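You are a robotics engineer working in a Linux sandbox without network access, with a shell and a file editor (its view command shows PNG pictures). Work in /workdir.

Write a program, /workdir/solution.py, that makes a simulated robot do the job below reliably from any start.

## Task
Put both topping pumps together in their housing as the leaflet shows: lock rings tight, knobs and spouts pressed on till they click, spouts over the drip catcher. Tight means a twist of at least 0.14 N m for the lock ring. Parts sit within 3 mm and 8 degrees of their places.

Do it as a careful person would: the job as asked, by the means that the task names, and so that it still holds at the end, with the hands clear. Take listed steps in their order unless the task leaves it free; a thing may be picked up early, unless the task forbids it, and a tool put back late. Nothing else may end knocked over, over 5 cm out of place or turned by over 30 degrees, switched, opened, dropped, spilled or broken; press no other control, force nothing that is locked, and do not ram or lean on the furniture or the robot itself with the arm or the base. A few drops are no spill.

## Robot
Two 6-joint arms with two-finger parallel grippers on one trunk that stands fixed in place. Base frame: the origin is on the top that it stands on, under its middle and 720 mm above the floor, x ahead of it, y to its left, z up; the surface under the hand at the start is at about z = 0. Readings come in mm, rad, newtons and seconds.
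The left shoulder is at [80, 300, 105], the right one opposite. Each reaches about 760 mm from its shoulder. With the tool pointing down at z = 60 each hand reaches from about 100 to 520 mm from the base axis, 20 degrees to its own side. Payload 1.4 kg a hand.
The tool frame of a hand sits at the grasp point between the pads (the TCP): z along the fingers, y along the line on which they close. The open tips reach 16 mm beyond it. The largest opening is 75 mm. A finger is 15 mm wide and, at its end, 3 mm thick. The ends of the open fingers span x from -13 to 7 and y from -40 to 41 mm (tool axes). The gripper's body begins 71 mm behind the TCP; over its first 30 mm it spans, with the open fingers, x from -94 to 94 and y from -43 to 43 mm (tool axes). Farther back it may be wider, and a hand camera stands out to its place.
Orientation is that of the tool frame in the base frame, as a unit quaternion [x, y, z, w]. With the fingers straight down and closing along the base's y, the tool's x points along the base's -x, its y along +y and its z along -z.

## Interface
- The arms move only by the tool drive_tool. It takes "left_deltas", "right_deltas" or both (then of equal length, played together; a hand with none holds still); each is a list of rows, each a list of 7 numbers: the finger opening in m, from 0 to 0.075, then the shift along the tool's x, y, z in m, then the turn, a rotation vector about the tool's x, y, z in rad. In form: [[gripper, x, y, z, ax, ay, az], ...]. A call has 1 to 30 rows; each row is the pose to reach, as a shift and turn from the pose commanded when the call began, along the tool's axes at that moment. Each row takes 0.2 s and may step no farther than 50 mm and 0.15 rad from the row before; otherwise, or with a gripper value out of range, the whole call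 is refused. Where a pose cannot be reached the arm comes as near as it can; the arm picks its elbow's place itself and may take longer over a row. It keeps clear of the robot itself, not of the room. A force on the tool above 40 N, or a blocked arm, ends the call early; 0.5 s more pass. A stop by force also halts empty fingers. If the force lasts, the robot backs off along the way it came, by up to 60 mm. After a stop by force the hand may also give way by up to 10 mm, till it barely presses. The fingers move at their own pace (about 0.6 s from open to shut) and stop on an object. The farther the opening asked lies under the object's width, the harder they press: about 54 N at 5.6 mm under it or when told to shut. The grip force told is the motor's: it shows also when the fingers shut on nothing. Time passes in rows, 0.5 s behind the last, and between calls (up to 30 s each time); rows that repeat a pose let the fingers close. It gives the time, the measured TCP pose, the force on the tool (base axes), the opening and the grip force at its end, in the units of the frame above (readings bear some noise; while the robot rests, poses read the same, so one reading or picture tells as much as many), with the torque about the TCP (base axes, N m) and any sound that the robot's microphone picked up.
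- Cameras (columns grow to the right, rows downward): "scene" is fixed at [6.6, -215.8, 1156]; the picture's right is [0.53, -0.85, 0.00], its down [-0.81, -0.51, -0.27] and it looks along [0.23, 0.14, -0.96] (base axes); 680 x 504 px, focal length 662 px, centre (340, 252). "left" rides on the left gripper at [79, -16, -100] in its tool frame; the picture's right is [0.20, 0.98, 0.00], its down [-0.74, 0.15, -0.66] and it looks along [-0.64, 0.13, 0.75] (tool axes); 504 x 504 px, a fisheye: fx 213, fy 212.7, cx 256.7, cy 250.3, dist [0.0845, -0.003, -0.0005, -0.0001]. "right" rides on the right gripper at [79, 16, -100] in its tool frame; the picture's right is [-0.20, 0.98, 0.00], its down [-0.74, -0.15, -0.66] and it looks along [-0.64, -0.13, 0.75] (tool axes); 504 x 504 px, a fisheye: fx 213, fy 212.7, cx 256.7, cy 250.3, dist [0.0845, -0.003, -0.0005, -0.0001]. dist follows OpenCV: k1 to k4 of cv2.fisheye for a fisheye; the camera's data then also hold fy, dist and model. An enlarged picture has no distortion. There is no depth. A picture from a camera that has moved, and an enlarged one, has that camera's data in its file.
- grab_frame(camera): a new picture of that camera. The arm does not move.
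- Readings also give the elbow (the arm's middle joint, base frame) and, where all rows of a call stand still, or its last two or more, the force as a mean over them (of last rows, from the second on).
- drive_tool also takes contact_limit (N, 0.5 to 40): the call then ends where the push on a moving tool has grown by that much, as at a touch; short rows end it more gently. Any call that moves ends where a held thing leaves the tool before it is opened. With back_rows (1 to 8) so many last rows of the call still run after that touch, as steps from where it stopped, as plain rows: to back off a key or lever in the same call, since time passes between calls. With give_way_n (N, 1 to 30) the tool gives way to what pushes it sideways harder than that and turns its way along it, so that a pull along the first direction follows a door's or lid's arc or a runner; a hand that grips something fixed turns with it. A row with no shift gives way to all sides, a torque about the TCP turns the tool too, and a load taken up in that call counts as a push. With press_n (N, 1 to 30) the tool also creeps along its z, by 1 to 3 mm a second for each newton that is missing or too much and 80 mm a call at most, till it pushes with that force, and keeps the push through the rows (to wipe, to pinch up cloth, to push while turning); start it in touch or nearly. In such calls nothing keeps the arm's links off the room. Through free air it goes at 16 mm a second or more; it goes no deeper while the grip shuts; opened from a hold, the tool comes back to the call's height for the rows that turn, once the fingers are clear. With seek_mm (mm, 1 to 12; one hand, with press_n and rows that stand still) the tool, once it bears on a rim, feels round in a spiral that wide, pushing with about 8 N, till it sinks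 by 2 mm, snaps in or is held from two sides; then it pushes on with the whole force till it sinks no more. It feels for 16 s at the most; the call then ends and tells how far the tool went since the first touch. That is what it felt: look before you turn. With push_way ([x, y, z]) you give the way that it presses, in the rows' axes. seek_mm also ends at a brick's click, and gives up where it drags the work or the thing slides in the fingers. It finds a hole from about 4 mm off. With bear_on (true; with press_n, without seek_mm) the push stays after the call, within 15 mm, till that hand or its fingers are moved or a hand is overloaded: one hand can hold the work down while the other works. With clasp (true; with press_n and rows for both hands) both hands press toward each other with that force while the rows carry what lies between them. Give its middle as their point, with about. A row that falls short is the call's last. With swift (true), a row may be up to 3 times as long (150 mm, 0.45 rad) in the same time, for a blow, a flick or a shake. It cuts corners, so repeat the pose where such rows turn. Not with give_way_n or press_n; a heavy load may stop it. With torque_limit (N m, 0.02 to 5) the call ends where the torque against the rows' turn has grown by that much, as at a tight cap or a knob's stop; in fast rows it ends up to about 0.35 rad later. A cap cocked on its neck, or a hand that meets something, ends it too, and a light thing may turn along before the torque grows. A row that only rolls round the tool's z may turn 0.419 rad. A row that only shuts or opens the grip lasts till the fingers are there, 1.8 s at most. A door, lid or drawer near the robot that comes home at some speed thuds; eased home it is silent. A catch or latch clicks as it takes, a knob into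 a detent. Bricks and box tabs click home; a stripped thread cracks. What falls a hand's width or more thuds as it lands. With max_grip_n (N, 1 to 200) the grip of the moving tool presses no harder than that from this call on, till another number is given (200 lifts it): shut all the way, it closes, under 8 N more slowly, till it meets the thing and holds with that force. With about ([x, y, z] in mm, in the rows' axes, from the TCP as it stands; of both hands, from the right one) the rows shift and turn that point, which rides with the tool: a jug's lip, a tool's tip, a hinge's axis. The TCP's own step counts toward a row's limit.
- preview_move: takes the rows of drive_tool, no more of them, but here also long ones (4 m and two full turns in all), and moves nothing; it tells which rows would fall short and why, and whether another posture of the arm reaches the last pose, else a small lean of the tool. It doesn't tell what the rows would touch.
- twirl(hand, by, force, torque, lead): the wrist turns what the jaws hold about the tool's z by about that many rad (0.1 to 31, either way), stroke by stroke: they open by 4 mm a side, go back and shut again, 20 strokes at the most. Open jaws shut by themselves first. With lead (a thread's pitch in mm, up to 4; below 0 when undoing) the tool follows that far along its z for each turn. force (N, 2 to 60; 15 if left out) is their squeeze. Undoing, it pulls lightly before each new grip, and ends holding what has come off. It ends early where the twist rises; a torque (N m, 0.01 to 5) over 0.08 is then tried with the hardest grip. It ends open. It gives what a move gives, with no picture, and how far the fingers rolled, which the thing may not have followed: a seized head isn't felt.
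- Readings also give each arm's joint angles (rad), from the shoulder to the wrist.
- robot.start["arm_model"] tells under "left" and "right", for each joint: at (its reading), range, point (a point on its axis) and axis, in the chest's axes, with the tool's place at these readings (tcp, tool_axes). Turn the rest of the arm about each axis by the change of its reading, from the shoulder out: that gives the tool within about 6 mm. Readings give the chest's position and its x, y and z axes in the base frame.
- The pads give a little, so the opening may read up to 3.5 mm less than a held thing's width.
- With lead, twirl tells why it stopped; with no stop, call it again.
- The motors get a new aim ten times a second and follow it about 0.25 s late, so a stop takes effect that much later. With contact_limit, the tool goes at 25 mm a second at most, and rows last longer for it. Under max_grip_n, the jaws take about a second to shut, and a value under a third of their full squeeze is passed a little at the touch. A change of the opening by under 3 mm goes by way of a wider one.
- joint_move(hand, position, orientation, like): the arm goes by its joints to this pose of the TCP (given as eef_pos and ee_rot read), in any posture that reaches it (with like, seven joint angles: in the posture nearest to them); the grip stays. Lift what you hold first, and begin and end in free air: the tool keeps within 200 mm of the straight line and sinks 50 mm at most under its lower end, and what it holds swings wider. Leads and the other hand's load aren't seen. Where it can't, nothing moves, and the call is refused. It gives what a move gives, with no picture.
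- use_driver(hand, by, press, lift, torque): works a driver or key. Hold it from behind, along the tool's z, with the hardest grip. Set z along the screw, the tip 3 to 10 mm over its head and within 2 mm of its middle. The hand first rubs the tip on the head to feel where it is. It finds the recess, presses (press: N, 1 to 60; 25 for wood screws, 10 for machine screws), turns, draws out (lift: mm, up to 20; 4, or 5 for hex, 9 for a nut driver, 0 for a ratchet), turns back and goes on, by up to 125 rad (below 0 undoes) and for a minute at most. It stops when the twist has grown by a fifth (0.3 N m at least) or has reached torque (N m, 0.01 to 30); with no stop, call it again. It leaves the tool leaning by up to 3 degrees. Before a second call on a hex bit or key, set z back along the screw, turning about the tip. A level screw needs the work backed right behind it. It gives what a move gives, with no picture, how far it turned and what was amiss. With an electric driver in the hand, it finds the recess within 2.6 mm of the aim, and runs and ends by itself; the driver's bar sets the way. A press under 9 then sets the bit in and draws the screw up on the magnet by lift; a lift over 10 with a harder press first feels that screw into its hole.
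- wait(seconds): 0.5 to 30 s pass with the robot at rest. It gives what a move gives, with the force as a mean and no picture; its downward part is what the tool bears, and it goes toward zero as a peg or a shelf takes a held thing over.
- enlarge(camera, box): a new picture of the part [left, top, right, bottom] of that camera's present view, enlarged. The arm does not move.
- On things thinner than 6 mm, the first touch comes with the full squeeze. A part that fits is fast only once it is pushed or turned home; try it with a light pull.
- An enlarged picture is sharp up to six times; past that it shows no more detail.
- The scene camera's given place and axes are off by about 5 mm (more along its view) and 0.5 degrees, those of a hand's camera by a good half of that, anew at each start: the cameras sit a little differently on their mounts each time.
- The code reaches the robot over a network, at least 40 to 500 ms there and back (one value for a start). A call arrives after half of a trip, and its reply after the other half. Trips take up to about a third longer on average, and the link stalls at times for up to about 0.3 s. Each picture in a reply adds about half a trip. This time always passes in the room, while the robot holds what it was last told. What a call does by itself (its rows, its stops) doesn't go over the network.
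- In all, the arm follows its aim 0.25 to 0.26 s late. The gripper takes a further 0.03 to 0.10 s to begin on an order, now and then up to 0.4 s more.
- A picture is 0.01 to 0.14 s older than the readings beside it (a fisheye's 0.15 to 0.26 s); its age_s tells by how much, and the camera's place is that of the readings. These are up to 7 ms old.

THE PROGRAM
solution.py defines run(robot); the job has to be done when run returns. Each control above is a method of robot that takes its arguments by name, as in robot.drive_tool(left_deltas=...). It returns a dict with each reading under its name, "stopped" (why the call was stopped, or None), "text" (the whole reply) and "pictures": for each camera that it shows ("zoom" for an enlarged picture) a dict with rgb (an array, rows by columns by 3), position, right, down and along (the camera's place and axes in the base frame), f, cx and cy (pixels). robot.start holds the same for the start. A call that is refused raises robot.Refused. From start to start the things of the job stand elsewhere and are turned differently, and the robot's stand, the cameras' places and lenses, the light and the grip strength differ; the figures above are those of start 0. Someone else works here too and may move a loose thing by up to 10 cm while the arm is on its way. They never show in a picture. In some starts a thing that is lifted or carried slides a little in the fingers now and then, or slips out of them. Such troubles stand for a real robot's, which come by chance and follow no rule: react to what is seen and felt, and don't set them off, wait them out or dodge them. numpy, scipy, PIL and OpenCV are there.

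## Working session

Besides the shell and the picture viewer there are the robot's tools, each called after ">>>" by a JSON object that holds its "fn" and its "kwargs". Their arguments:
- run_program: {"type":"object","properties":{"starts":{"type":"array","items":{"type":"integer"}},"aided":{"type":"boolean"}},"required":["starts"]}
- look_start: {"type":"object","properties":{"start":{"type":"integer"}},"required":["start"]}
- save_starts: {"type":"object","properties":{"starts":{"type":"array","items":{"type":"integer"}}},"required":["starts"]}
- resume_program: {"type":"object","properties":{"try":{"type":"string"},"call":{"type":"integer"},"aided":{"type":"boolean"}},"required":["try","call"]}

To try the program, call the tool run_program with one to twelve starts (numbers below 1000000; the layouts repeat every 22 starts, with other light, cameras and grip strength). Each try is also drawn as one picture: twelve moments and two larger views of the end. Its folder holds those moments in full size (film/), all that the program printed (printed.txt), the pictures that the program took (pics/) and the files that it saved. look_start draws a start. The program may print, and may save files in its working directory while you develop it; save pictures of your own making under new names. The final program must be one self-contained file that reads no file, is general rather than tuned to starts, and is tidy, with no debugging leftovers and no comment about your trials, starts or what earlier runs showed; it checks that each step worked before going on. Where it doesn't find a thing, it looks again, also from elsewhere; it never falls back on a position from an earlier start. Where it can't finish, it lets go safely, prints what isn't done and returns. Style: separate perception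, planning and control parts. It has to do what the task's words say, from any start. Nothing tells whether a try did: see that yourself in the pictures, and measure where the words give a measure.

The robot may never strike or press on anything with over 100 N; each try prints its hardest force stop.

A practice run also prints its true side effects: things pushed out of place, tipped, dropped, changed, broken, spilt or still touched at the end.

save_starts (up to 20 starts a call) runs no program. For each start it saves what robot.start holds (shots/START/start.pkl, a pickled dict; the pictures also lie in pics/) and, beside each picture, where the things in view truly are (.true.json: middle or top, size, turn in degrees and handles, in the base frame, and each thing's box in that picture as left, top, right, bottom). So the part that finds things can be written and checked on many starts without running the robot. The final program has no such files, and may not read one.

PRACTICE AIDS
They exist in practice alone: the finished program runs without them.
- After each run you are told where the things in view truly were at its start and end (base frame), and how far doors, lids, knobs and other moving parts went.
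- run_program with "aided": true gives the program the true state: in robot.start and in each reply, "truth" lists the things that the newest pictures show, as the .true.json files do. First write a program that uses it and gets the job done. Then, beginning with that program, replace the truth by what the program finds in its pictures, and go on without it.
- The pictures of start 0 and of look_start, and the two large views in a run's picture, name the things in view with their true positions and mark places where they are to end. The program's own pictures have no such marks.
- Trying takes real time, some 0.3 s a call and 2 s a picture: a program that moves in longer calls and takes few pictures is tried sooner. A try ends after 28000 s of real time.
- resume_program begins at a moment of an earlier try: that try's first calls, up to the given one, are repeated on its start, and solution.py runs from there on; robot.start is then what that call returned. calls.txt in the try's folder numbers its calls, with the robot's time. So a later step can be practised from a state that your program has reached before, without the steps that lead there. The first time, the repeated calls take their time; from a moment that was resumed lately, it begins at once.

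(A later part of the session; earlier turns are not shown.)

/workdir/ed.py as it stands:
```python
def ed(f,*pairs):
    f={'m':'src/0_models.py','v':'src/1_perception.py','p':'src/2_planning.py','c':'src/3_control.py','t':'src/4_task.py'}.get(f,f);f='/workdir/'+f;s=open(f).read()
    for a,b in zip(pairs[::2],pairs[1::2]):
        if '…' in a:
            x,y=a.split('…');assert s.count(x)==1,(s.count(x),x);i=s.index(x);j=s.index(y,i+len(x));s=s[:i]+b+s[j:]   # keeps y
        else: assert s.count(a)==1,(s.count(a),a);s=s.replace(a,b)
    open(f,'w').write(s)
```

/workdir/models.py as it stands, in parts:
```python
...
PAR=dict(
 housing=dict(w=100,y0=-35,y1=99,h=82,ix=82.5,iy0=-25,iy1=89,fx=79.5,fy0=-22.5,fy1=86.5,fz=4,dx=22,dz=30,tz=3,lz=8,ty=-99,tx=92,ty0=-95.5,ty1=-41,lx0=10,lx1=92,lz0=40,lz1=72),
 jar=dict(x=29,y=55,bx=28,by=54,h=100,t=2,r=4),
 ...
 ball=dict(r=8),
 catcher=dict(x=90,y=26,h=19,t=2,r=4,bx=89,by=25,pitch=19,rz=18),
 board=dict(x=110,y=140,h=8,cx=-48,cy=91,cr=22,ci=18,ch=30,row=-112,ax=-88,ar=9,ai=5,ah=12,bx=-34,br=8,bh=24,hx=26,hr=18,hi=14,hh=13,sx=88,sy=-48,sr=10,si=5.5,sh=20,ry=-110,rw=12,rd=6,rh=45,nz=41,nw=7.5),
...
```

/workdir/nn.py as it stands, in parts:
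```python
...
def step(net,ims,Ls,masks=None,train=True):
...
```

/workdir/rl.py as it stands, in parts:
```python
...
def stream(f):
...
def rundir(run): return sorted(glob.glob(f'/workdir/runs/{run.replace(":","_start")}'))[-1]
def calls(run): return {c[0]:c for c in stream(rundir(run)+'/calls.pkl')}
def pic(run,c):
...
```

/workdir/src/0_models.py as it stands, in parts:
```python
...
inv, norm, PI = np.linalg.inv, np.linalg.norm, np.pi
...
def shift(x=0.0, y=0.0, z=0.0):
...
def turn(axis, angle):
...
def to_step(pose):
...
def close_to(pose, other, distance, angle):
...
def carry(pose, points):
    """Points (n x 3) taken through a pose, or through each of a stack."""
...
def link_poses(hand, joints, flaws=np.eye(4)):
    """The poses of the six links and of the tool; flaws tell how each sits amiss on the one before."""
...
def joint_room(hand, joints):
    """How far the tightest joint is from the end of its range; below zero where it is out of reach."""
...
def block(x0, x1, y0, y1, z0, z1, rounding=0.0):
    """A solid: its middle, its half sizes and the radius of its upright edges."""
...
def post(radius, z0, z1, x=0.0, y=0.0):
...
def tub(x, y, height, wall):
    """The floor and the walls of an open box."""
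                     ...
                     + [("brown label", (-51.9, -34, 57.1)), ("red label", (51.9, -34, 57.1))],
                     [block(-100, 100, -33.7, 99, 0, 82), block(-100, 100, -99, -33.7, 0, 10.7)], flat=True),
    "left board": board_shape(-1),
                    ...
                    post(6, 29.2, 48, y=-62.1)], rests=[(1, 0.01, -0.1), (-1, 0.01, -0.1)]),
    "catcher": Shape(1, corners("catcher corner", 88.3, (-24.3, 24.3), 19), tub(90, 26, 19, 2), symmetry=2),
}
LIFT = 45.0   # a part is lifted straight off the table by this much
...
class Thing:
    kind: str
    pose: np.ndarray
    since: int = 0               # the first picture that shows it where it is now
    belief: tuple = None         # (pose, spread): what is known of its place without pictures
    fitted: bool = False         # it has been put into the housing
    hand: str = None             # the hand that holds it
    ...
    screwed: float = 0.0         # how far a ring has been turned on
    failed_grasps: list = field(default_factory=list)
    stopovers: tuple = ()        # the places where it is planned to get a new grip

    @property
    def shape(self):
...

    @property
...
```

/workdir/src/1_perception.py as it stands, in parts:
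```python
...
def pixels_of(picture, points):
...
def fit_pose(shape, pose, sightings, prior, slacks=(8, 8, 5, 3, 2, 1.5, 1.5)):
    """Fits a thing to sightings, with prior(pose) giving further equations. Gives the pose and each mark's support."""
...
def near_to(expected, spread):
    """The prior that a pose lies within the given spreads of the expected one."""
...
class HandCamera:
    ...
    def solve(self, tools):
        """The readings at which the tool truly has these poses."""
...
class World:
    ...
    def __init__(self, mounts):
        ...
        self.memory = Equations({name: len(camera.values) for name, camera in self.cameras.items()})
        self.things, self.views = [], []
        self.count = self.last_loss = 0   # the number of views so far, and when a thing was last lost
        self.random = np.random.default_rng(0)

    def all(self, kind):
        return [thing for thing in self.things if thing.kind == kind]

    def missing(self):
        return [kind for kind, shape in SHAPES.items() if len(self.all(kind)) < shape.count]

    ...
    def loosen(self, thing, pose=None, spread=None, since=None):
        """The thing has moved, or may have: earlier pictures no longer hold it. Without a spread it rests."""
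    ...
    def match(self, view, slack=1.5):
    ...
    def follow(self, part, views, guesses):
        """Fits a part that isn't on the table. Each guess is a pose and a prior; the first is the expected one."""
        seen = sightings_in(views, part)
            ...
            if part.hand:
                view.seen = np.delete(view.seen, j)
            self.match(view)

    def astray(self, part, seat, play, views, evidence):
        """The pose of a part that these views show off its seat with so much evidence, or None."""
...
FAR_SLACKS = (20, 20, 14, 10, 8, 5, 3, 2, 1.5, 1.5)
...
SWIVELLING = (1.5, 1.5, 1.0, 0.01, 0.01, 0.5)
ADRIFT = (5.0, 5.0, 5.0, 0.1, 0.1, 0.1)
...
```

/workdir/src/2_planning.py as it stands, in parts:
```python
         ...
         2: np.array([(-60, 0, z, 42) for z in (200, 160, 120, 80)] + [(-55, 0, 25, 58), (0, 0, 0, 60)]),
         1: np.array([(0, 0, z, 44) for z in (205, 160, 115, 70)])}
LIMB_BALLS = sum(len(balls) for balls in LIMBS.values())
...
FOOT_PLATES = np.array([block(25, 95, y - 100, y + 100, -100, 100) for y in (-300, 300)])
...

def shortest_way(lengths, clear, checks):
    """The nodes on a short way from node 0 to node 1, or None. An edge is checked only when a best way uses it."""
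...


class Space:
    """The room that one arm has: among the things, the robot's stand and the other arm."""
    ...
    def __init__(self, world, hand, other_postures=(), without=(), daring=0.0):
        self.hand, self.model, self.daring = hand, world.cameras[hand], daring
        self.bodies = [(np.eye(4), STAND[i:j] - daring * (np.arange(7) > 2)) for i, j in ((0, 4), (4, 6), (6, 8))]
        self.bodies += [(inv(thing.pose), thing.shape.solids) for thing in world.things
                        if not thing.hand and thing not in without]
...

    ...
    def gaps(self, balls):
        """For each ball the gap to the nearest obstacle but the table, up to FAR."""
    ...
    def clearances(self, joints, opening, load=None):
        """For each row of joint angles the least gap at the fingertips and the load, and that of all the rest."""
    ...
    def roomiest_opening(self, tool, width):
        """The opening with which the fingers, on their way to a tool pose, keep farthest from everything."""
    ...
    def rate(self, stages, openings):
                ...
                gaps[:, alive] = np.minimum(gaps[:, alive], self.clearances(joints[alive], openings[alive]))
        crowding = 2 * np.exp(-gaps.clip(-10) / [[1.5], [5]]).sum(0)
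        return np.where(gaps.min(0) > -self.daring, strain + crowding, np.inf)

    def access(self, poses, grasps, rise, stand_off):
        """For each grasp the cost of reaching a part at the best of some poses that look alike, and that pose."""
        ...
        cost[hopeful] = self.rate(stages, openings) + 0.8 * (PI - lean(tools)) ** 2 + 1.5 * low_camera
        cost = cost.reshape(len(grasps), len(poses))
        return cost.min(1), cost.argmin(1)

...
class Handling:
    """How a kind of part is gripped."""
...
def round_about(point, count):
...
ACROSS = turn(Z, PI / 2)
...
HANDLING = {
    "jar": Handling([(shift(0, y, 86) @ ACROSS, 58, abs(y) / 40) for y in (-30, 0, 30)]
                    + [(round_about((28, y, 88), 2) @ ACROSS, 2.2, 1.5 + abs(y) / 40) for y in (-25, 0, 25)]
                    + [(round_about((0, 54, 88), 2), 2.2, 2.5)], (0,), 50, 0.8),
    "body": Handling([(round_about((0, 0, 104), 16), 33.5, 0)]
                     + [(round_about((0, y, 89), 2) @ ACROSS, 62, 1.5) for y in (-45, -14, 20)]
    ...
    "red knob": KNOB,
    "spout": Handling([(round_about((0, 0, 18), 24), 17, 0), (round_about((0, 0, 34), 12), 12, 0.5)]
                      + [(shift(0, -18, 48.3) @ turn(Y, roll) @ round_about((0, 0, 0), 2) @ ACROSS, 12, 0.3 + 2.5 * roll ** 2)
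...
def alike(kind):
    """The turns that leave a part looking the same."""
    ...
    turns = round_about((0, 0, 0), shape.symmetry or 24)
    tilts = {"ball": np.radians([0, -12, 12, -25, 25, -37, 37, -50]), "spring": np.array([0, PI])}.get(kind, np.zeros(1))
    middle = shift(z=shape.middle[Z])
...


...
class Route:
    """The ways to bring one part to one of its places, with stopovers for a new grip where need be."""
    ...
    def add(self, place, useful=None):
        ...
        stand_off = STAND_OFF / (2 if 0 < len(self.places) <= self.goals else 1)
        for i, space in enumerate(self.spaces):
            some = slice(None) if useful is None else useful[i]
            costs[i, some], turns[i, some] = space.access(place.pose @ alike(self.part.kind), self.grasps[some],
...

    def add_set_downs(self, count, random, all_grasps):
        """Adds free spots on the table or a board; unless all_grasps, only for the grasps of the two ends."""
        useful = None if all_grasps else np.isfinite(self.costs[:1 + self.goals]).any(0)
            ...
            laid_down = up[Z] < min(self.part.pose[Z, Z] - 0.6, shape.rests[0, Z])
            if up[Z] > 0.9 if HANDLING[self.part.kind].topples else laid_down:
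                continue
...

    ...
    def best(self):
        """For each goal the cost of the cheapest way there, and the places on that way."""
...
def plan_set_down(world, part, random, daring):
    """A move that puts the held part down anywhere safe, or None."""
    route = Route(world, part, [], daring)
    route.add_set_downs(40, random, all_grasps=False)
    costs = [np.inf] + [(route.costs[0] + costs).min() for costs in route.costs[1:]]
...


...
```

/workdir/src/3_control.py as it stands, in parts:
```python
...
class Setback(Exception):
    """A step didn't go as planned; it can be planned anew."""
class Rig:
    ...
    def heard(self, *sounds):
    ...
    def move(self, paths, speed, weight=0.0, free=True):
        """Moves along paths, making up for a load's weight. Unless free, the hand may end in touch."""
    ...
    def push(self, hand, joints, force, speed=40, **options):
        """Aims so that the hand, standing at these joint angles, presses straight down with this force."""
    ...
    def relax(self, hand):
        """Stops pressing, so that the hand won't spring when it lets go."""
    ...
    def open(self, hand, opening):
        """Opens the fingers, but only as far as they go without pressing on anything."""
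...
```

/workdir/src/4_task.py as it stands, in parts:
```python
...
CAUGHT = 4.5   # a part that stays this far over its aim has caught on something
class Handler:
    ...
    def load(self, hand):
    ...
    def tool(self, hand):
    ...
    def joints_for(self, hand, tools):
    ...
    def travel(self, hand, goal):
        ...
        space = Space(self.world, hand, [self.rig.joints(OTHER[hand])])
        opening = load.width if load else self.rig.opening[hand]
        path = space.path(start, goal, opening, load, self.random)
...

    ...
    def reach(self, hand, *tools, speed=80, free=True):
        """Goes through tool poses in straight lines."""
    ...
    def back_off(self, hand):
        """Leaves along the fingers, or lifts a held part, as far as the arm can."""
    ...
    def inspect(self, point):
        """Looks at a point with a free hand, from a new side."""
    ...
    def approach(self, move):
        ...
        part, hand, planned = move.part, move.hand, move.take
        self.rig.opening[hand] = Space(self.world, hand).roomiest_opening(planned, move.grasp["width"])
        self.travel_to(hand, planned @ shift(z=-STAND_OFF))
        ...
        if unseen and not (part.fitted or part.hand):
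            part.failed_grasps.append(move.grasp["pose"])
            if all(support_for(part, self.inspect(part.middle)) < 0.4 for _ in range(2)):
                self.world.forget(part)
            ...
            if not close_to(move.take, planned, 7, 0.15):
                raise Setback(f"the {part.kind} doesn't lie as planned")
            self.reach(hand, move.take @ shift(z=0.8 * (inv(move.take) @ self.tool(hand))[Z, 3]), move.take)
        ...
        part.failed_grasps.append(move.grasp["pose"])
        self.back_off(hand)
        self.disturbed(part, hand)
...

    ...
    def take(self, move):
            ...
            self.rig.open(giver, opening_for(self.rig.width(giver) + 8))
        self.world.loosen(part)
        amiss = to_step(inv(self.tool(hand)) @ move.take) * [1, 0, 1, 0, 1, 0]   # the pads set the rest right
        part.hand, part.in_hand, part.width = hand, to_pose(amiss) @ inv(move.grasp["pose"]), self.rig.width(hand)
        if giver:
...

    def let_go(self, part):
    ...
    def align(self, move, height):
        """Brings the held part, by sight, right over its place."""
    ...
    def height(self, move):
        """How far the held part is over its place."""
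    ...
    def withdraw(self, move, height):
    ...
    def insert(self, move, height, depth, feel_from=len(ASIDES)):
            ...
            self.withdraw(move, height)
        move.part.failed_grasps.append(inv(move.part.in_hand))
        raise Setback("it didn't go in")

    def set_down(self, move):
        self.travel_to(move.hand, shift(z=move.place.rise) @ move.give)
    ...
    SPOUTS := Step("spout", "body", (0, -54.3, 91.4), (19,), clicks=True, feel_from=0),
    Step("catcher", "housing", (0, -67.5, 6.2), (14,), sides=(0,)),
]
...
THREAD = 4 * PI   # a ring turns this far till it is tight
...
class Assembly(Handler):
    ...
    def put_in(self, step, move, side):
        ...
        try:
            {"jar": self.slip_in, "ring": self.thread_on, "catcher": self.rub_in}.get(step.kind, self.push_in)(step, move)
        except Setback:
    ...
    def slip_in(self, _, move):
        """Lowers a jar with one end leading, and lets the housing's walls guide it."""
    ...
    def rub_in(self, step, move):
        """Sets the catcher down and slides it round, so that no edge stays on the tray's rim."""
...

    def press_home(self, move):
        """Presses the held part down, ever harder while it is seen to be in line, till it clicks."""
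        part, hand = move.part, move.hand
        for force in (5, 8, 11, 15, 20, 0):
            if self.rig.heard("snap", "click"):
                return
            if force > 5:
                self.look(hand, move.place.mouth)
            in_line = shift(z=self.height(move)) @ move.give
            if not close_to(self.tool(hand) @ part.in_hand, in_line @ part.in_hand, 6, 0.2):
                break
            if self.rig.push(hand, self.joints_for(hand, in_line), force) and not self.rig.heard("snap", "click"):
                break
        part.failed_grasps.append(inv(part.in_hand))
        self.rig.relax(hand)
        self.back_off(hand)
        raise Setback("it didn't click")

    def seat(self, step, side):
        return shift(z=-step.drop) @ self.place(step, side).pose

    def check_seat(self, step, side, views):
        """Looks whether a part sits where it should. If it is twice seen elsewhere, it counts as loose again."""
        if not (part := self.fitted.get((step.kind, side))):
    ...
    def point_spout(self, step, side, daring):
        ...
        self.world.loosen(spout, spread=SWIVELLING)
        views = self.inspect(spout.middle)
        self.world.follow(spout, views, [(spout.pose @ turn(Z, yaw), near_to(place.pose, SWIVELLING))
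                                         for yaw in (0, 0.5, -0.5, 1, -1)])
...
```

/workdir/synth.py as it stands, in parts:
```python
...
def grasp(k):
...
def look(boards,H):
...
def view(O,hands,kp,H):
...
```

View /tmp/m.png

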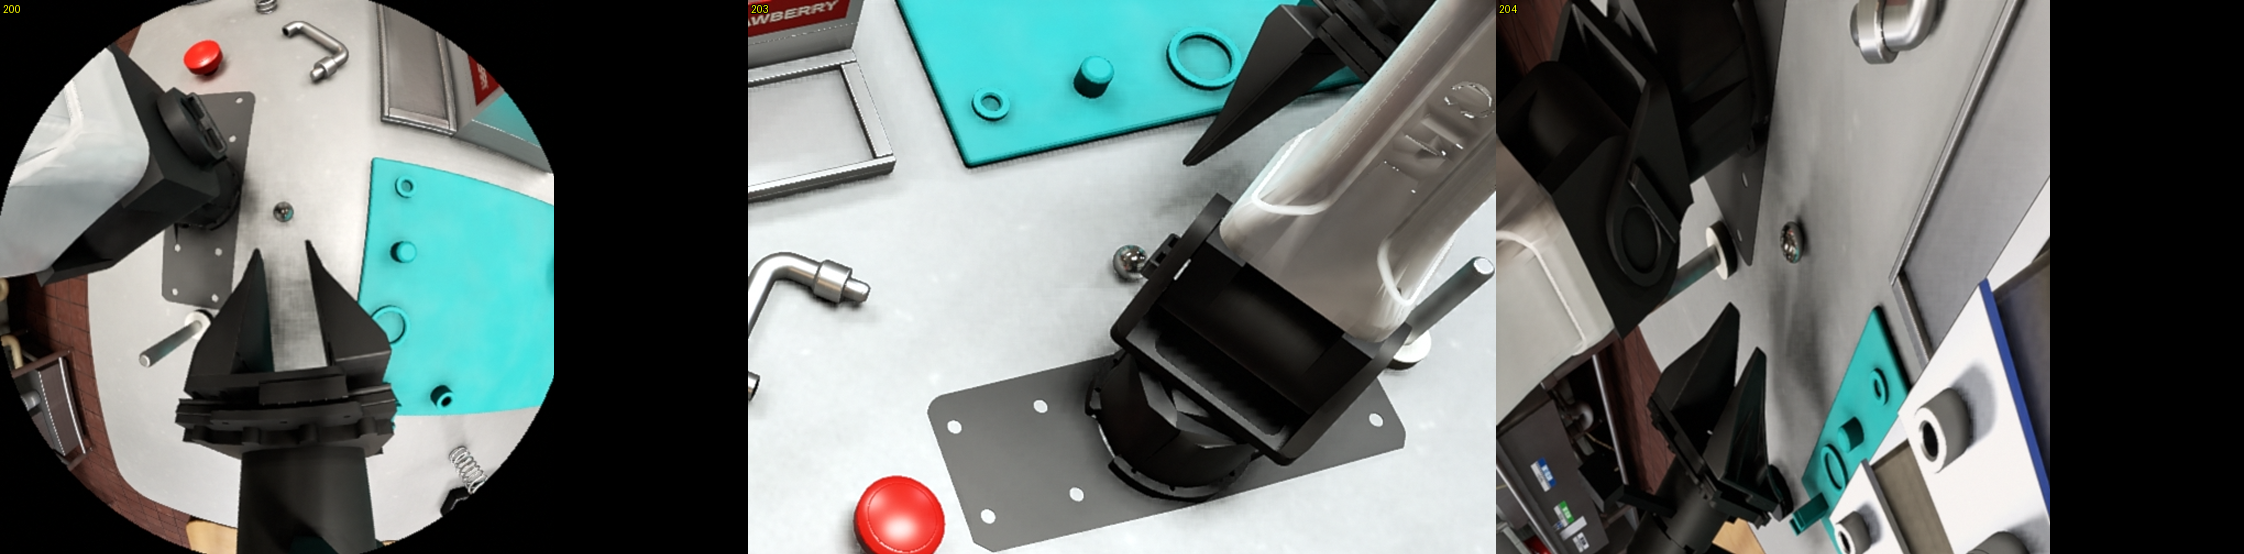

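```bash
cd /workdir; cat x_guard.py | cut -c1-220 | head -24; grep -n "190\|197" runs/020_start131/log.txt | grep "^[0-9]*: *19[07] .* \. r" | cut -c1-600; python3 t_gap.py 020:131 right 190 197; sed -n '/^JOINT_RANGE/,/^def solve_joints/p' src/0_models.py | head -50; grep -n "^LINKS\|^SHOULDER\|^ARM" -A4 src/0_models.py
```

```text
from sol import *
import pickle,time,os
def go(job,W,log):
    rig=job.rig;rng=np.random.default_rng();out=open('guard.pkl','wb');t0=time.time()
    rig.move({hand: [np.r_[rig.joints(hand)[0], 0.1, 1.1, 1.45, 0, rig.joints(hand)[5]], mirrored(hand, ASIDE)] for hand in HANDS}, 200)
    for h in HANDS:
        home=mirrored(h,[0,0.1,1.1,1.45,0,0]);rig.move({h:[home]},200);S=Space(job.world,h);t0=time.time()
        while time.time()-t0<100:
            T=shift(*rng.uniform([-40,-500,12],[220,500,110]))@turn(Z,rng.uniform(0,7))@turn(Y,PI-rng.uniform(0,1))@turn(Z,rng.uniform(0,7))
            q=solve_joints(h,T)
            if joint_room(h,q)<.05: continue
            g=S.gaps(S.balls(q,75.)[:-2]).min()
            if not -15<g<45: continue
            top=q+rng.normal(0,.15,6)+[0,-.25,-.35,0,0,0];top=top.clip(*(JOINT_RANGE[h]+[[.06],[-.06]]))
            J=np.vstack([np.linspace(home,top,9)[1:],np.linspace(top,q,23)[1:]])
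            if S.gaps(S.balls(J[:8],75.)[:,:-2]).min()<39: continue
            st=to_step(inv(tool_pose(h,rig.aim[h]))@tool_pose(h,J));w=rng.choice([30,75])
            try: r=W._r.preview_move(**{h+'_deltas':np.c_[np.full(30,w/1e3),st[:,:3]/1e3,st[:,3:]].tolist()})
            except W.Refused as e: log(e);continue
            pickle.dump((h,J,w,r['text']),out);out.flush()
        rig.move({h:[mirrored(h,ASIDE)]},200)
281: 190  294.5    . r 6  [ 55.5 168.4  67.6] F [-0.5 -0.4  1.6] T [-0.01, 0.0, 0.02] w 43.5  right hand out of reach, approached as far as the arm can: row 2 (row 2: the arm would meet the robot's body; short by 4.0 mm and 0.0 rad)
298: 197  305.4    . r 6  [ 57.  169.5  68.1] F [-0.3 -0.2 -0.1] T [-0.03, 0.0, 0.03] w 43.5  right hand out of reach, approached as far as the arm can: row 3 (row 3: the arm would meet the robot's body; short by 16.0 mm and 0.0 rad)
190 table 29.8 spring 1.5 at [ -1.  31. -38.]; stand 14.2 at [  86.   17. -108.]
197 table 30.8 spring 1.9 at [ -1.  31. -38.]
JOINT_RANGE = {"left": np.array([[-3.02, -1.536, 0.035, -1.536, -1.536, -2.059],
                                 [2.58, 2.059, 3.054, 1.536, 1.536, 2.059]]),
               "right": np.array([[-2.58, -1.536, 0.035, -1.536, -1.536, -2.059],
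                                  [3.02, 2.059, 3.054, 1.536, 1.536, 2.059]])}
JOINT_AXES = [Z] + [axis for axis, _ in LINKS]
JOINT_STIFFNESS = np.array([80, 80, 80, 10, 10, 10]) * 1e3   # N mm per rad
FULL_OPENING = 75.0


def mirrored(hand, joints):
    """Joint angles of the right arm, or their mirror image for the left one."""
    side = MIRROR[hand]
    return np.asarray(joints, float) * [side, 1, 1, 1, side, side]


def link_poses(hand, joints, flaws=np.eye(4)):
    """The poses of the six links and of the tool; flaws tell how each sits amiss on the one before."""
    seats = rigid(position=[SHOULDER[hand], *(offset for _, offset in LINKS), WRIST_TO_TCP]) @ flaws
    poses = [np.eye(4)]
    for i, axis in enumerate(JOINT_AXES):
        poses.append(poses[-1] @ seats[..., i, :, :] @ turn(axis, joints[..., i]))
    return poses[1:] + [poses[-1] @ seats[..., 6, :, :]]


def tool_pose(hand, joints):
    return link_poses(hand, joints)[-1]


def joint_give(hand, joints, force):
    """How far the soft joints give under a force at the TCP."""
    *links, tool = link_poses(hand, joints)
    return np.stack([np.cross(link[..., :3, axis], (tool - link)[..., :3, 3]) @ force
                     for link, axis in zip(links, JOINT_AXES)], -1) / JOINT_STIFFNESS


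def solve_joints(hand, tool):
106:SHOULDER = {"left": np.array([60, 300, 105.1]), "right": np.array([60, -300, 105.1])}
107:LINKS = [(Y, (20, 0, 0)), (Y, (0, 0, 264)), (Y, (-60, 0, 245)), (X, (0, 0, 74)), (Z, (0, 0, 0))]
108-WRIST_TO_TCP = np.array([44, 0, 166.35])
109-JOINT_RANGE = {"left": np.array([[-3.02, -1.536, 0.035, -1.536, -1.536, -2.059],
110-                                 [2.58, 2.059, 3.054, 1.536, 1.536, 2.059]]),
111-               "right": np.array([[-2.58, -1.536, 0.035, -1.536, -1.536, -2.059],
```

```bash
cd /workdir; cat > t_ov.py <<'E'
from rl import *
import harness;from sol import *
r='020:111';C=calls(r);V={v['call']:v for v in stream(rundir(r)+'/views.pkl')};out=[]
a=np.linspace(0,2*PI,60);ring=lambda R,z,x=0:np.c_[x+R*np.cos(a),R*np.sin(a),0*a+z]
for n in (200,203,204):
    v=V[n];p=pic(r,C[n]);im=cv2.resize((255*(p['rgb'][...,::-1]/255.)**.55).astype('u1'),None,fx=1.2,fy=1.2);L=link_poses('right',v['tools']['right'][0])[0]
    for P,c in [(ring(37,-105),(0,255,0)),(ring(37,-45),(0,255,0))]+[(ring(R,y,20)[:,[0,2,1]],c) for R,y,c in ((33,40,(0,0,255)),(33,-40,(255,0,0)),(15,55,(0,255,255)),(15,-55,(255,255,0)))]:
        u=pixels_of(p,carry(inv(v['pose'])@L,P))*1.2;cv2.polylines(im,[u.round().astype('i4')],0,c,1,16)
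    out.append(im)
cv2.imwrite('/tmp/m.png',np.hstack(out))
E
python3 t_ov.py; sed -n 212,240p src/0_models.py
```

```text
    symmetry tells how many turns about z look alike (0: all). A flat thing never leaves the table's plane."""

    def __init__(self, count, marks, solids, rests=((0, 0, 1),), symmetry=1, flat=False):
        self.count, self.symmetry, self.flat = count, symmetry, flat
        self.mark_ids = np.array([MARKS.index(name) for name, _ in marks])
        self.marks = np.array([point for _, point in marks], float)
        self.solids = np.array(solids, float)
        self.rests = unit(np.array(rests, float))
        around = turn(Z, (np.arange(16) + 0.01) * PI / 8)[:, :2, X]
        self.hull = np.vstack([s[:3] + np.c_[np.sign(around) * (s[3:5] - s[6]) + around * s[6], np.full(16, z)]
                               for s in self.solids for z in (-s[5], s[5])])
        self.middle = (self.hull.min(0) + self.hull.max(0)) / 2
        self.radius = norm(self.hull - self.middle, axis=1).max()

    def nearest_rest(self, pose):
        """The resting direction that is most nearly up at this pose, in base axes."""
        rests = self.rests
        if self.symmetry == 0:
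            rests = carry(turn(Z, np.arctan2(pose[Z, Y], pose[Z, X])), rests)
        rests = rests @ pose[:3, :3].T
        return rests[rests[:, Z].argmax()]


def board_shape(side):
    holders = [("cup", -48, 91, 22, 30), ("ball seat", -88, -112, 9, 12), ("spring peg", -34, -112, 8, 24),
               ("plunger seat", 26, -112, 18, 13), ("spout seat", 88, -48, 10, 20), ("spout rest", 88, -110, 13, 43)]
    return Shape(1, corners("board corner", 109, (-139, 139), 7.5) + [(n, (side * x, y, z)) for n, x, y, _, z in holders],
                 [block(-110, 110, -140, 140, 0, 8)] + [post(r, 8, z + 1, side * x, y) for _, x, y, r, z in holders],
                 flat=True)
```

View /tmp/m.png

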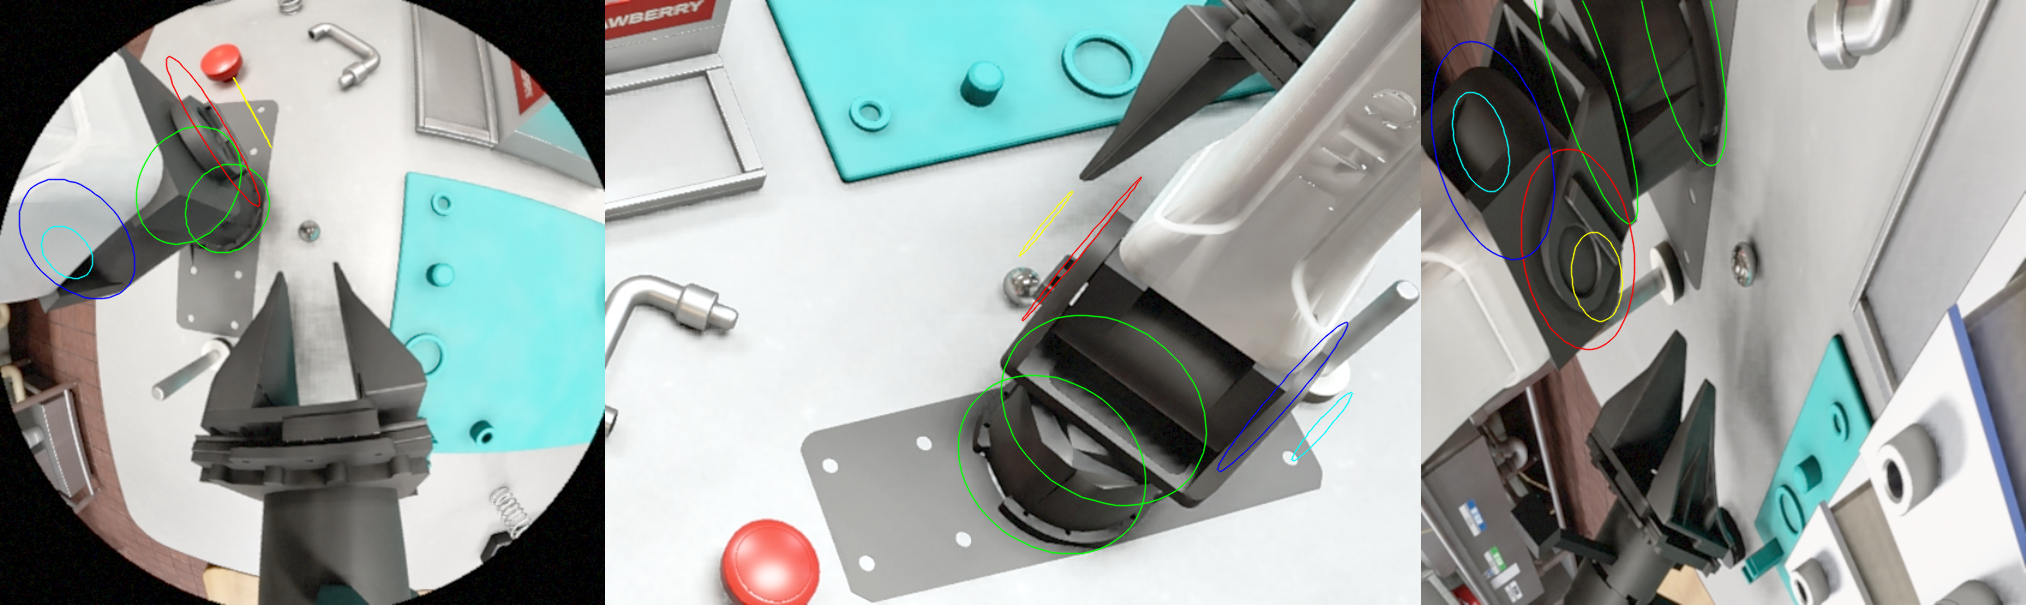

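```bash
cd /workdir; cat > e.py <<'E'
from ed import ed
ed('m','block(-100, 100, -99, -33.7, 0, 10.7)]','block(-100, 100, -99, -33.7, 0, 14)]',
'''(-24.3, 24.3), 19), tub(90, 26, 19, 2), symmetry=2),''','''(-24.3, 24.3), 19),
                     tub(90, 26, 19, 2.5) + [block(x - 1.5, x + 1.5, -25, 25, 0, 18) for x in range(-72, 73, 18)], symmetry=2),''',
'''    failed_grasps: list = field(default_factory=list)
''','''    failed_takes: tuple = ()     # the tool poses at which the fingers didn't get hold of it
    failed_grasps: tuple = ()    # those, in its own frame, with which it didn't go into its place
''')
ed('v','''Each guess is a pose and a prior; the first is the expected one."""''','''Gives each mark's support.

        Each guess is a pose and a prior; the first is the expected one."""''',
'''        part.pose, support = fit_pose(part.shape, guesses[0][0]…        for view in views:
            i, j, _''','''        part.pose, best = fit_pose(part.shape, guesses[0][0], seen, guesses[0][1], (4, 4, 3, 2, 1.5, 1.5))
        to_beat = 1.3 * best.sum() + 0.8
        for pose, prior in guesses:
            pose, support = fit_pose(part.shape, pose, seen, prior, FAR_SLACKS)
            if support.sum() > to_beat:
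                part.pose, best, to_beat = pose, support, 1.1 * support.sum()
''','''                view.seen = np.delete(view.seen, j)
            self.match(view)
''','''                view.seen = np.delete(view.seen, j)
            self.match(view)
        return best
''')
ed('p','''         1: np.array([(0, 0, z, 44) for z in (205, 160, 115, 70)])}''','''         1: np.array([(0, 0, z, 44) for z in (205, 160, 115)] + [(0, 0, 65, 52)])}''',
'''                 + [solid for y in (-300, 300)…FOOT_PLATES''','''                 + [block(14, 106, y - 113, y + 113, 0, 60, 40) for y in (-300, 300)])
SHOULDERS = np.array([post(57, 55, 160, 65, y) for y in (-300, 300)])
''',
'''for i, j in ((0, 4), (4, 6), (6, 8))]
''','''for i, j in ((0, 4), (4, 5), (5, 6))]
        self.bodies += [(np.eye(4), solid[None]) for solid in SHOULDERS]
''',
'crowding = 2 * np.exp(-gaps.clip(-10) / [[1.5], [5]]).sum(0)','crowding = [2, 4] @ np.exp(-gaps.clip(-10) / [[1.5], [3.5]])',
'def access(self, poses, grasps, rise, stand_off):','def access(self, poses, grasps, rise, stand_off, shunned):',
'''        cost = cost.reshape(len(grasps), len(poses))''','''        cost[hopeful] += 10 * likeness(tools, shunned, 15)
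        cost = cost.reshape(len(grasps), len(poses))''',
'''def shortest_way(''','''def likeness(poses, others, distance):
    """About how many of the other poses each pose resembles."""
    return sum(np.exp(-((to_step(inv(other) @ poses) / np.repeat([distance, 0.4], 3)) ** 2).sum(1))
               for other in others if len(poses))


def shortest_way(''',
'round_about((0, 0, 18), 24), 17, 0)','round_about((0, 0, 22.5), 24), 17, 0)',
'''    "catcher": Handling(…                        (8, 11), 50, 1.0),''','''    "catcher": Handling([(shift(x, y, 12) @ ACROSS, 39, abs(x) / 70) for x in range(-72, 73, 18) for y in (-13, -6, 0, 6, 13)]
                        + [(shift(x, 0, 12), 52, abs(x) / 70) for x in (-78, -40, 0, 40, 78)],
''',
'''np.radians([0, -12, 12, -25, 25, -37, 37, -50])''','''np.radians([0, -12, 12, -22, 25, -31, 37, -38, -44, -50])''',
'''        for pose in part.failed_grasps:…    def holders''','''
''',
'''        for i, space in enumerate(self.spaces):
            some…        self.turns.append(turns)''','''        poses, shunned = place.pose @ alike(self.part.kind), self.part.failed_takes * (not self.places)
        for i, space in enumerate(self.spaces):
            some = slice(None) if useful is None else useful[i]
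            costs[i, some], turns[i, some] = space.access(poses, self.grasps[some], place.rise, stand_off, shunned)
        if place.base:
            costs += 6 * likeness(self.grasps["pose"], self.part.failed_grasps, 8)
        self.places.append(place)
        self.costs.append(costs + place.cost + self.grasps["cost"] / 2)
''',
'''    def add_set_downs(self, count, random, all_grasps):
        """Adds free spots on the table or a board; unless all_grasps, only for the grasps of the two ends."""''',
'''    def add_set_downs(self, count, random, all_grasps, as_held=False):
        """Adds free spots on the table or a board; unless all_grasps, only for the grasps of the two ends."""''',
'''            if up[Z] > 0.9 if HANDLING''','''            if as_held:
                up = self.part.pose[Z, :3]
            elif up[Z] > 0.9 if HANDLING''',
'''    route = Route(world, part, [], daring)
    route.add_set_downs(40, random, all_grasps=False)''','''    route = Route(world, part, [], daring)
    route.add_set_downs(40, random, all_grasps=False, as_held=daring > 1)''')
ed('t','''        self.rig.opening[hand] = Space(self.world, hand).roomiest_opening(planned''','''        part.failed_takes += (planned,)   # until it has worked
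        self.rig.opening[hand] = Space(self.world, hand).roomiest_opening(planned''',
'''            part.failed_grasps.append(move.grasp["pose"])
            if all(support''','''            if all(support''',
'''                raise Setback(f"the {part.kind} doesn't lie as planned")''','''                part.failed_takes = part.failed_takes[:-1]
                raise Setback(f"the {part.kind} doesn't lie as planned")''',
'''        part.failed_grasps.append(move.grasp["pose"])
        self.back_off(hand)''','''        self.back_off(hand)''',
'''            part.failed_grasps.append(move.grasp["pose"])
            self.rig.open''','''            self.rig.open''',
'''        self.world.loosen(part)
        amiss''','''        self.world.loosen(part)
        part.failed_takes = ()
        amiss''',
'''        move.part.failed_grasps.append(inv(move.part.in_hand))
        raise Setback("it didn't go in")

    def set_down''','''        move.part.failed_grasps += (inv(move.part.in_hand),)
        raise Setback("it didn't go in")

    def set_down''',
'(0, -67.5, 6.2), (14,)','(0, -67.8, 9), (18,)',
'''# A jar's way into…THREAD =''','''# The parts that go into the housing with a corner leading: that corner, and its way in legs.
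# Each point: how far it is beyond its place along x, y and z, and how steeply the part dips toward it along x and y.
LEAD_INS = {
    "jar": ((0, 55), [[(-6, -6, 77, 0, 0.13), (-6, -6, 63, 0, 0.13)], [(-6, 5, 62, 0, 0.13), (-6, 5, 59, 0, 0)],
                      [(-3, 2, 45, 0, 0), (4, 0, 36, 0, 0), (4, 0, 13, 0, 0)], [(0, 0, -1.5, 0, 0)]]),
    "catcher": ((90, 26), [[(-6, -5.5, 16, 0.04, 0.14), (-6, -5.5, 1, 0.04, 0.14)],
                           [(8, 7, 1, 0.04, 0.14), (7, 6, 0, 0.04, 0), (6, 4, -1, 0, -0.02), (0, 0, -1.5, 0, 0)]]),
}
''',
'''"jar": self.slip_in, "ring": self.thread_on, "catcher": self.rub_in}''','''"jar": self.slip_in, "catcher": self.slip_in, "ring": self.thread_on}''',
'''    def slip_in(…    def thread_on''','''    def slip_in(self, step, move):
        """Lowers a part with one corner leading, and lets the housing's walls guide it."""
        hand, place, space = move.hand, move.place, Space(self.world, move.hand)
        corner, legs = LEAD_INS[step.kind]
        corners = [(x, y) for x in (-1, 1) for y in (-1, 1) if x * place.offset[X, 3] >= 0]

        def tools(leg, signs):
            x, y, z, dip_x, dip_y = (np.array(leg) * [*signs, 1, *signs]).T
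            pivot = place.pose @ shift(*np.multiply(corner, signs))
            return pivot @ shift(x, y, z) @ turn(X, -dip_y) @ turn(Y, dip_x) @ inv(pivot) @ move.give

        def ease(signs):
            joints = space.model.solve(tools(legs[0] + legs[1], signs))
            room = joint_room(hand, joints).min()
            return min(room, (space.clearances(joints, move.part.width) + np.c_[[8, 3]]).min() / 150) if room > 0 else room

        for signs in sorted(corners, key=ease, reverse=True)[:2] * 2:
            self.align(move, place.rise)
            if ease(signs) < 0:
                continue
            for leg in legs:
                way = tools(leg, signs)
                self.reach(hand, *way, speed=30, free=False)
                if self.tool(hand)[Z, 3] > way[-1, Z, 3] + CAUGHT + (place.rise - leg[-1][Z]) / 40:
                    break
            else:
                return
            self.withdraw(move, place.rise)
        move.part.failed_grasps += (inv(move.part.in_hand),)
        raise Setback("it didn't go in")

''',
'''    def rub_in(…    def seat(''','''    def press_home(self, move):
        """Presses the held part down, ever harder while it is seen to be in line, till it clicks."""
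        part, hand = move.part, move.hand
        for force in (5, 9, 14, 20, None):
            if self.rig.heard("snap", "click"):
                return
            if force != 5:
                self.look(hand, move.place.mouth)
            in_line = shift(z=self.height(move)) @ move.give
            if not close_to(self.tool(hand) @ part.in_hand, in_line @ part.in_hand, 6, 0.2):
                break
            if not force:
                self.let_go(part)   # it stays where it is, for a new grip
                self.world.loosen(part, spread=ADRIFT)
                part.lift = move.place.rise
            elif self.rig.push(hand, self.joints_for(hand, in_line), force) and not self.rig.heard("snap", "click"):
                break
        part.failed_grasps += (inv(part.in_hand),)
        self.rig.relax(hand)
        self.back_off(hand)
        raise Setback("it didn't click")

''',
'''        views = self.inspect(spout.middle)
        self.world.follow…        if abs(step_between''','''        views = []
        while len(views) < 12 and (new_views := self.inspect(spout.middle)):
            views += new_views
            guesses = [(spout.pose @ turn(Z, yaw), near_to(place.pose, SWIVELLING)) for yaw in (0, 0.5, -0.5, 1, -1)]
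            if self.world.follow(spout, views, guesses)[-2:].sum() > 1.2:   # the marks at the nozzle
                break
        else:
            raise Setback("the spout wasn't seen well")
''')
ed('models.py','tz=3,lz=8,','tz=9,lz=15,','t=2,r=4,bx=89,by=25,pitch=19','t=2.5,r=4,bx=90,by=26,pitch=18')
ed('harness.py',' rub_in ',' ')
E
python3 e.py; grep -n "failed_grasps.append\|JAR_WAY" src/*.py; grep -n "tray" kps.py synth.py label.py | cut -c1-200; cat par.json | cut -c1-600; python3 build.py ema.npy; cat t_plan.py | cut -c1-200
```

```text
kps.py:11: housing=quad('outer corner',100,-33.7,99,82,6)+quad('inner corner',82.2,-24,88.9,82,6)+quad('tray corner',100,-99,-99,10.7,6)+[('brown label',(-51.9,-34,57.1),20),('red label',(51.9,-34,57.
label.py:28:def labels(p,v,ok,cams,stray):
label.py:47:    lost=v['unsure']|{k for k,s in SHAPES.items() if sum(t[0]==k for t in v['things'])<s.count}|{k for k in NAME for u in stray if u['name']==NAME[k]}
label.py:67:        raw=pic(run,C[v['call']]);v['ok'],v['stray']=check(v,C[v['call']][3].get('truth') or []);seen=sol.placed(sol.View(0,'',raw,det,None,None).seen,v['pose']);v['fit']=0
label.py:76:        raw=pic(run,C[v['call']]);p=dict(sol.unstretched(raw),raw=raw);L,lost=labels(p,v,v['ok'],cams,v['stray']);w=L[:,5]*(L[:,4]>0)/np.maximum(L[:,3],.5)**2;hw=np.array(p['rgb'].shape[1:
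{"housing": {"y0": -33.7, "ix": 82.2, "iy0": -24.0, "iy1": 88.9, "fx": 82.2, "fy0": -23.6, "fy1": 88.9, "fz": 10.5, "dx": 21.9, "dz": 35.0, "tz": 6.2, "lz": 10.7, "tx": 92.5, "ty0": -95.5, "ty1": -40.0, "lx0": 11.8, "lx1": 92, "lz0": 42.8, "lz1": 71.4}, "body": {"r": 16.74, "ri": 13.0, "rc": 14.5, "pz": 90.5, "pt": 2.5, "py0": -73.1, "py1": 41, "sy": -54.3, "sr": 9.36, "sh": 102.0, "si": 5.0, "sc": 6.2, "kx": 26.0, "kz": 81.1, "pipez": 41.5, "piper": 4.5}, "jar": {"x": 29, "bx": 28.5, "by": 54.7, "t": 2.2, "r": 3.5}, "catcher": {"y": 26, "h": 19, "t": 2, "r": 3.85, "bx": 89.5, "by": 25.2, "pit
sol.py 512723
"t_plan.py RUN:START..: offline, the whole job with a fake robot from the last checkpoint (env FROM=kind skips ahead)"
import os;os.environ['OPENBLAS_NUM_THREADS']='1'
import sys,glob,pickle,time,harness as H,sol;from sol import *
from rl import rundir
class Fake:
    class Refused(Exception): pass
    n=0;t=0;truth=[]
def drive(s,rows,**o):
    s.reading=dict(s.reading)
    for h,q in rows.items():
        T=tool_pose(h,np.vstack([s.aim[h],q]));d=to_step(inv(T[:-1])@T[1:]);assert norm(d[:,:3],axis=1).max()<50 and norm(d[:,3:],axis=1).max()<.15
        s.aim[h]=q[-1];s.reading[h+'_joint angles']=np.insert(mirrored(h,q[-1])+[0,0,0,0,PI/2,0],2,0);s.reading[h+'_width']=s.opening[h] or s.w
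    H.W.n+=1;H.W.t+=.8+.2*len(q)
Rig.drive=drive;Assembly.look=lambda *a,**k:[];sol.support_for=lambda *a:9;Assembly.survey=lambda s:None;sol.joint_give=lambda h,q,f:0*q
tk=Assembly.take;N=[0]
def take(s,m): s.rig.w=m.grasp['width'];N[0]+=1;tk(s,m)
Assembly.take=take;sd=Assembly.set_down;ho=Assembly.hand_over;Assembly.setbacks=0
def set_down(s,m): sd(s,m);m.part.pose=m.place.pose@m.end_turn@shift(*np.random.normal(0,1,3)*(abs(m.place.pose[Z,:3])<.5));S.append('H'if m.place.base else 't')
def hand_over(s,m): m.part.pose=m.place.pose;ho(s,m);S.append('X')
Assembly.set_down=set_down;Assembly.hand_over=hand_over
def stroke(s,h,q,tw,feel=False):
    s.k=getattr(s,'k',0)+len(q)*ARC_STEP;r=s.k>13;s.p=getattr(s,'p',0)+r;s.arc=len(q)
    if s.p==2: s.k=s.p=0
    return (0,True) if r else (len(q)*ARC_STEP,False)
Assembly.stroke=stroke;Assembly.press_home=lambda s,m:None;Assembly.search=lambda *a:False;sol.print=lambda *a:S.append(a[0].split(': ')[1][:8])
H.CFG={};H.checkpoint=lambda j:None;H.VF=open('/dev/null','wb');H.dump_view=lambda *a:None;H.instrument();Assembly.PATIENCE=4
def put(job,step):
    if job.held: job.held.hand=None
    for side in job.open_sides(step):
        for t in [t for t in job.world.all(step.kind) if not t.fitted][:1]: job.world.forget(t)
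        t=Thing(step.kind,job.seat(step,side),fitted=True);job.world.admit(t);job.fitted[step.kind,side]=t
ONLY=os.environ.get('ONLY')
if __name__=='__main__':
 for run in sys.argv[1:]:
    d=rundir(run);H.W=Fake();H.W.start=pickle.load(open(f'{d}/calls.pkl','rb'))[3];H.LOG=open(f'/tmp/plan_{run[4:]}.txt','w')
    job=H.JOB=H.load((max if run[:3]=='019' else min)(glob.glob(f'{d}/ck*'),key=os.path.getmtime));t0=time.process_time();out=[]
    for t in job.world.things: t.__dict__={**Thing(t.kind,t.pose).__dict__,**t.__dict__}
    job.world.views=[]
    for step in STEPS:
        N[0]=0;S=[];t1=time.process_time();k=step.kind[:3]
        if ONLY and step.kind.split()[-1] not in ONLY: put(job,step);continue
        try:
            while job.open_sides(step): job.persist(step.kind,job.make_move)
            if step.kind=='ring':
                for side in step.sides: job.persist('ring',job.tighten,step,side);k+=f'/{job.arc}'
        except Setback as e:
            k=k.upper()+'FAIL';H.Saver(open(f'/tmp/fail_{run[4:]}_{step.kind[:3]}.pkl','wb')).dump(job);put(job,step)
        if S or 'FAIL' in k: out.append(f"{k}:{','.join(S)}"+f'({time.process_time()-t1:.0f}s)'*(time.process_time()-t1>20))
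    print(run,f'L{int(run[4:])%22}',' '.join(out),flush=True)
```

```bash
cd /workdir; cat > e.py <<'E'
from ed import ed
import json
ed('m','''[block(-100, 100, -33.7, 99, 0, 82), block(-100, 100, -99, -33.7, 0, 14)], flat=True),''','''[block(-100, 100, -33.7, 99, 0, 82), block(-100, 100, -99, 0, 0, 9), block(-100, 100, -99, -95, 0, 15),
                      block(-100, -92, -99, 0, 0, 15), block(92, 100, -99, 0, 0, 15)], flat=True),''')
p=json.load(open('par.json'));p['housing'].update(tz=9,lz=15);p['catcher'].update(pitch=18,bx=90,by=26,t=2.5);json.dump(p,open('par.json','w'))
ed('t_plan.py',"t.__dict__={**Thing(t.kind,t.pose).__dict__,**t.__dict__}","t.__dict__={**Thing(t.kind,t.pose).__dict__,**t.__dict__,'failed_grasps':()}")
E
python3 e.py; python3 build.py ema.npy; (ONLY=jar,ball,spout,catcher python3 t_plan.py 019:89 & ONLY=jar,ball,spout,catcher python3 t_plan.py 019:109; wait); grep -h "plan <" /tmp/plan_89.txt /tmp/plan_109.txt | grep -v jar | cut -c12-160
```

```text
sol.py 512839
019:109 L21 spo:t
019:89 L1 spo:t,X cat:t
  plan <ball left from [542. 203.   8.] to [353. -77. 148.] w16.0 g[-0.   0.  18.5] gz[ 0.  0. -1.] tilt 12/31> 0.3s
  plan <ball right from [ 131. -318.    8.] to [ 353. -181.  148.] w16.0 g[-0.   0.  21.3] gz[ 0.  0. -1.] tilt 37/22> 6.4s
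  plan <spout left from [303. 311.   8.] to [151. -29.  12.] w17.0 g[10.6 -0.  19.7] gz[-1.   0.   0.3] tilt 9/9> 4.6s
  plan <spout right from [157. -69.   9.] to [ 299. -180.  117.] w17.0 g[ 9.5  0.  28. ] gz[-0.9  0.  -0.5] tilt 36/60> 3.9s
  plan <spout left from [ 137. -155.    8.] to [301.  28. 213.] w17.0 g[12.1  0.  25.7] gz[-1.   0.  -0.3] tilt 20/67> 2.6s
  plan <spout right from [286.   6. 243.] to [299. -77. 117.] w12.0 g[ -1.9 -25.8  55.8] gz[ 0.2  0.7 -0.7] tilt 49/47> 1.6s
  plan <catcher right from [ 468. -627.    9.] to [ 172. -559.    0.] w39.0 g[ -0.  -16.8  22.3] gz[ 0.   0.3 -0.9] tilt 21/20> 0.7s
  plan <catcher right from [ 171. -558.   10.] to [ 236. -129.    9.] w39.0 g[18.  -2.2 22.3] gz[-0.  -0.3 -0.9] tilt 20/20> 0.1s
  plan <ball left from [116.  88.   8.] to [366. 218. 148.] w16.0 g[-0.   0.  18.5] gz[ 0.  0. -1.] tilt 0/22> 0.4s
  plan <ball right from [ 60. 181.   8.] to [366. 115. 148.] w16.0 g[-0.   0.  21.3] gz[ 0.  0. -1.] tilt 38/38> 2.4s
  plan <spout right from [179. -43.  12.] to [312. 115. 117.] w17.0 g[12.1 -0.  25.7] gz[-1.   0.  -0.3] tilt 8/75> 4.2s
  plan <spout left from [240. 400.  17.] to [352. 411.  20.] w12.0 g[-12.1   0.   30.8] gz[1.  0.  0.3] tilt 9/9> 2.2s
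  plan <spout left from [357. 451.  17.] to [312. 218. 117.] w17.0 g[-10.5  -2.8  28.8] gz[ 0.8  0.2 -0.5] tilt 39/60> 1.9s
  plan <catcher right from [ 368. -320.    9.] to [249. 166.   9.] w39.0 g[18.  -9.2 22.3] gz[-0.  -0.3 -0.9] tilt 20/20> 0.3s
```

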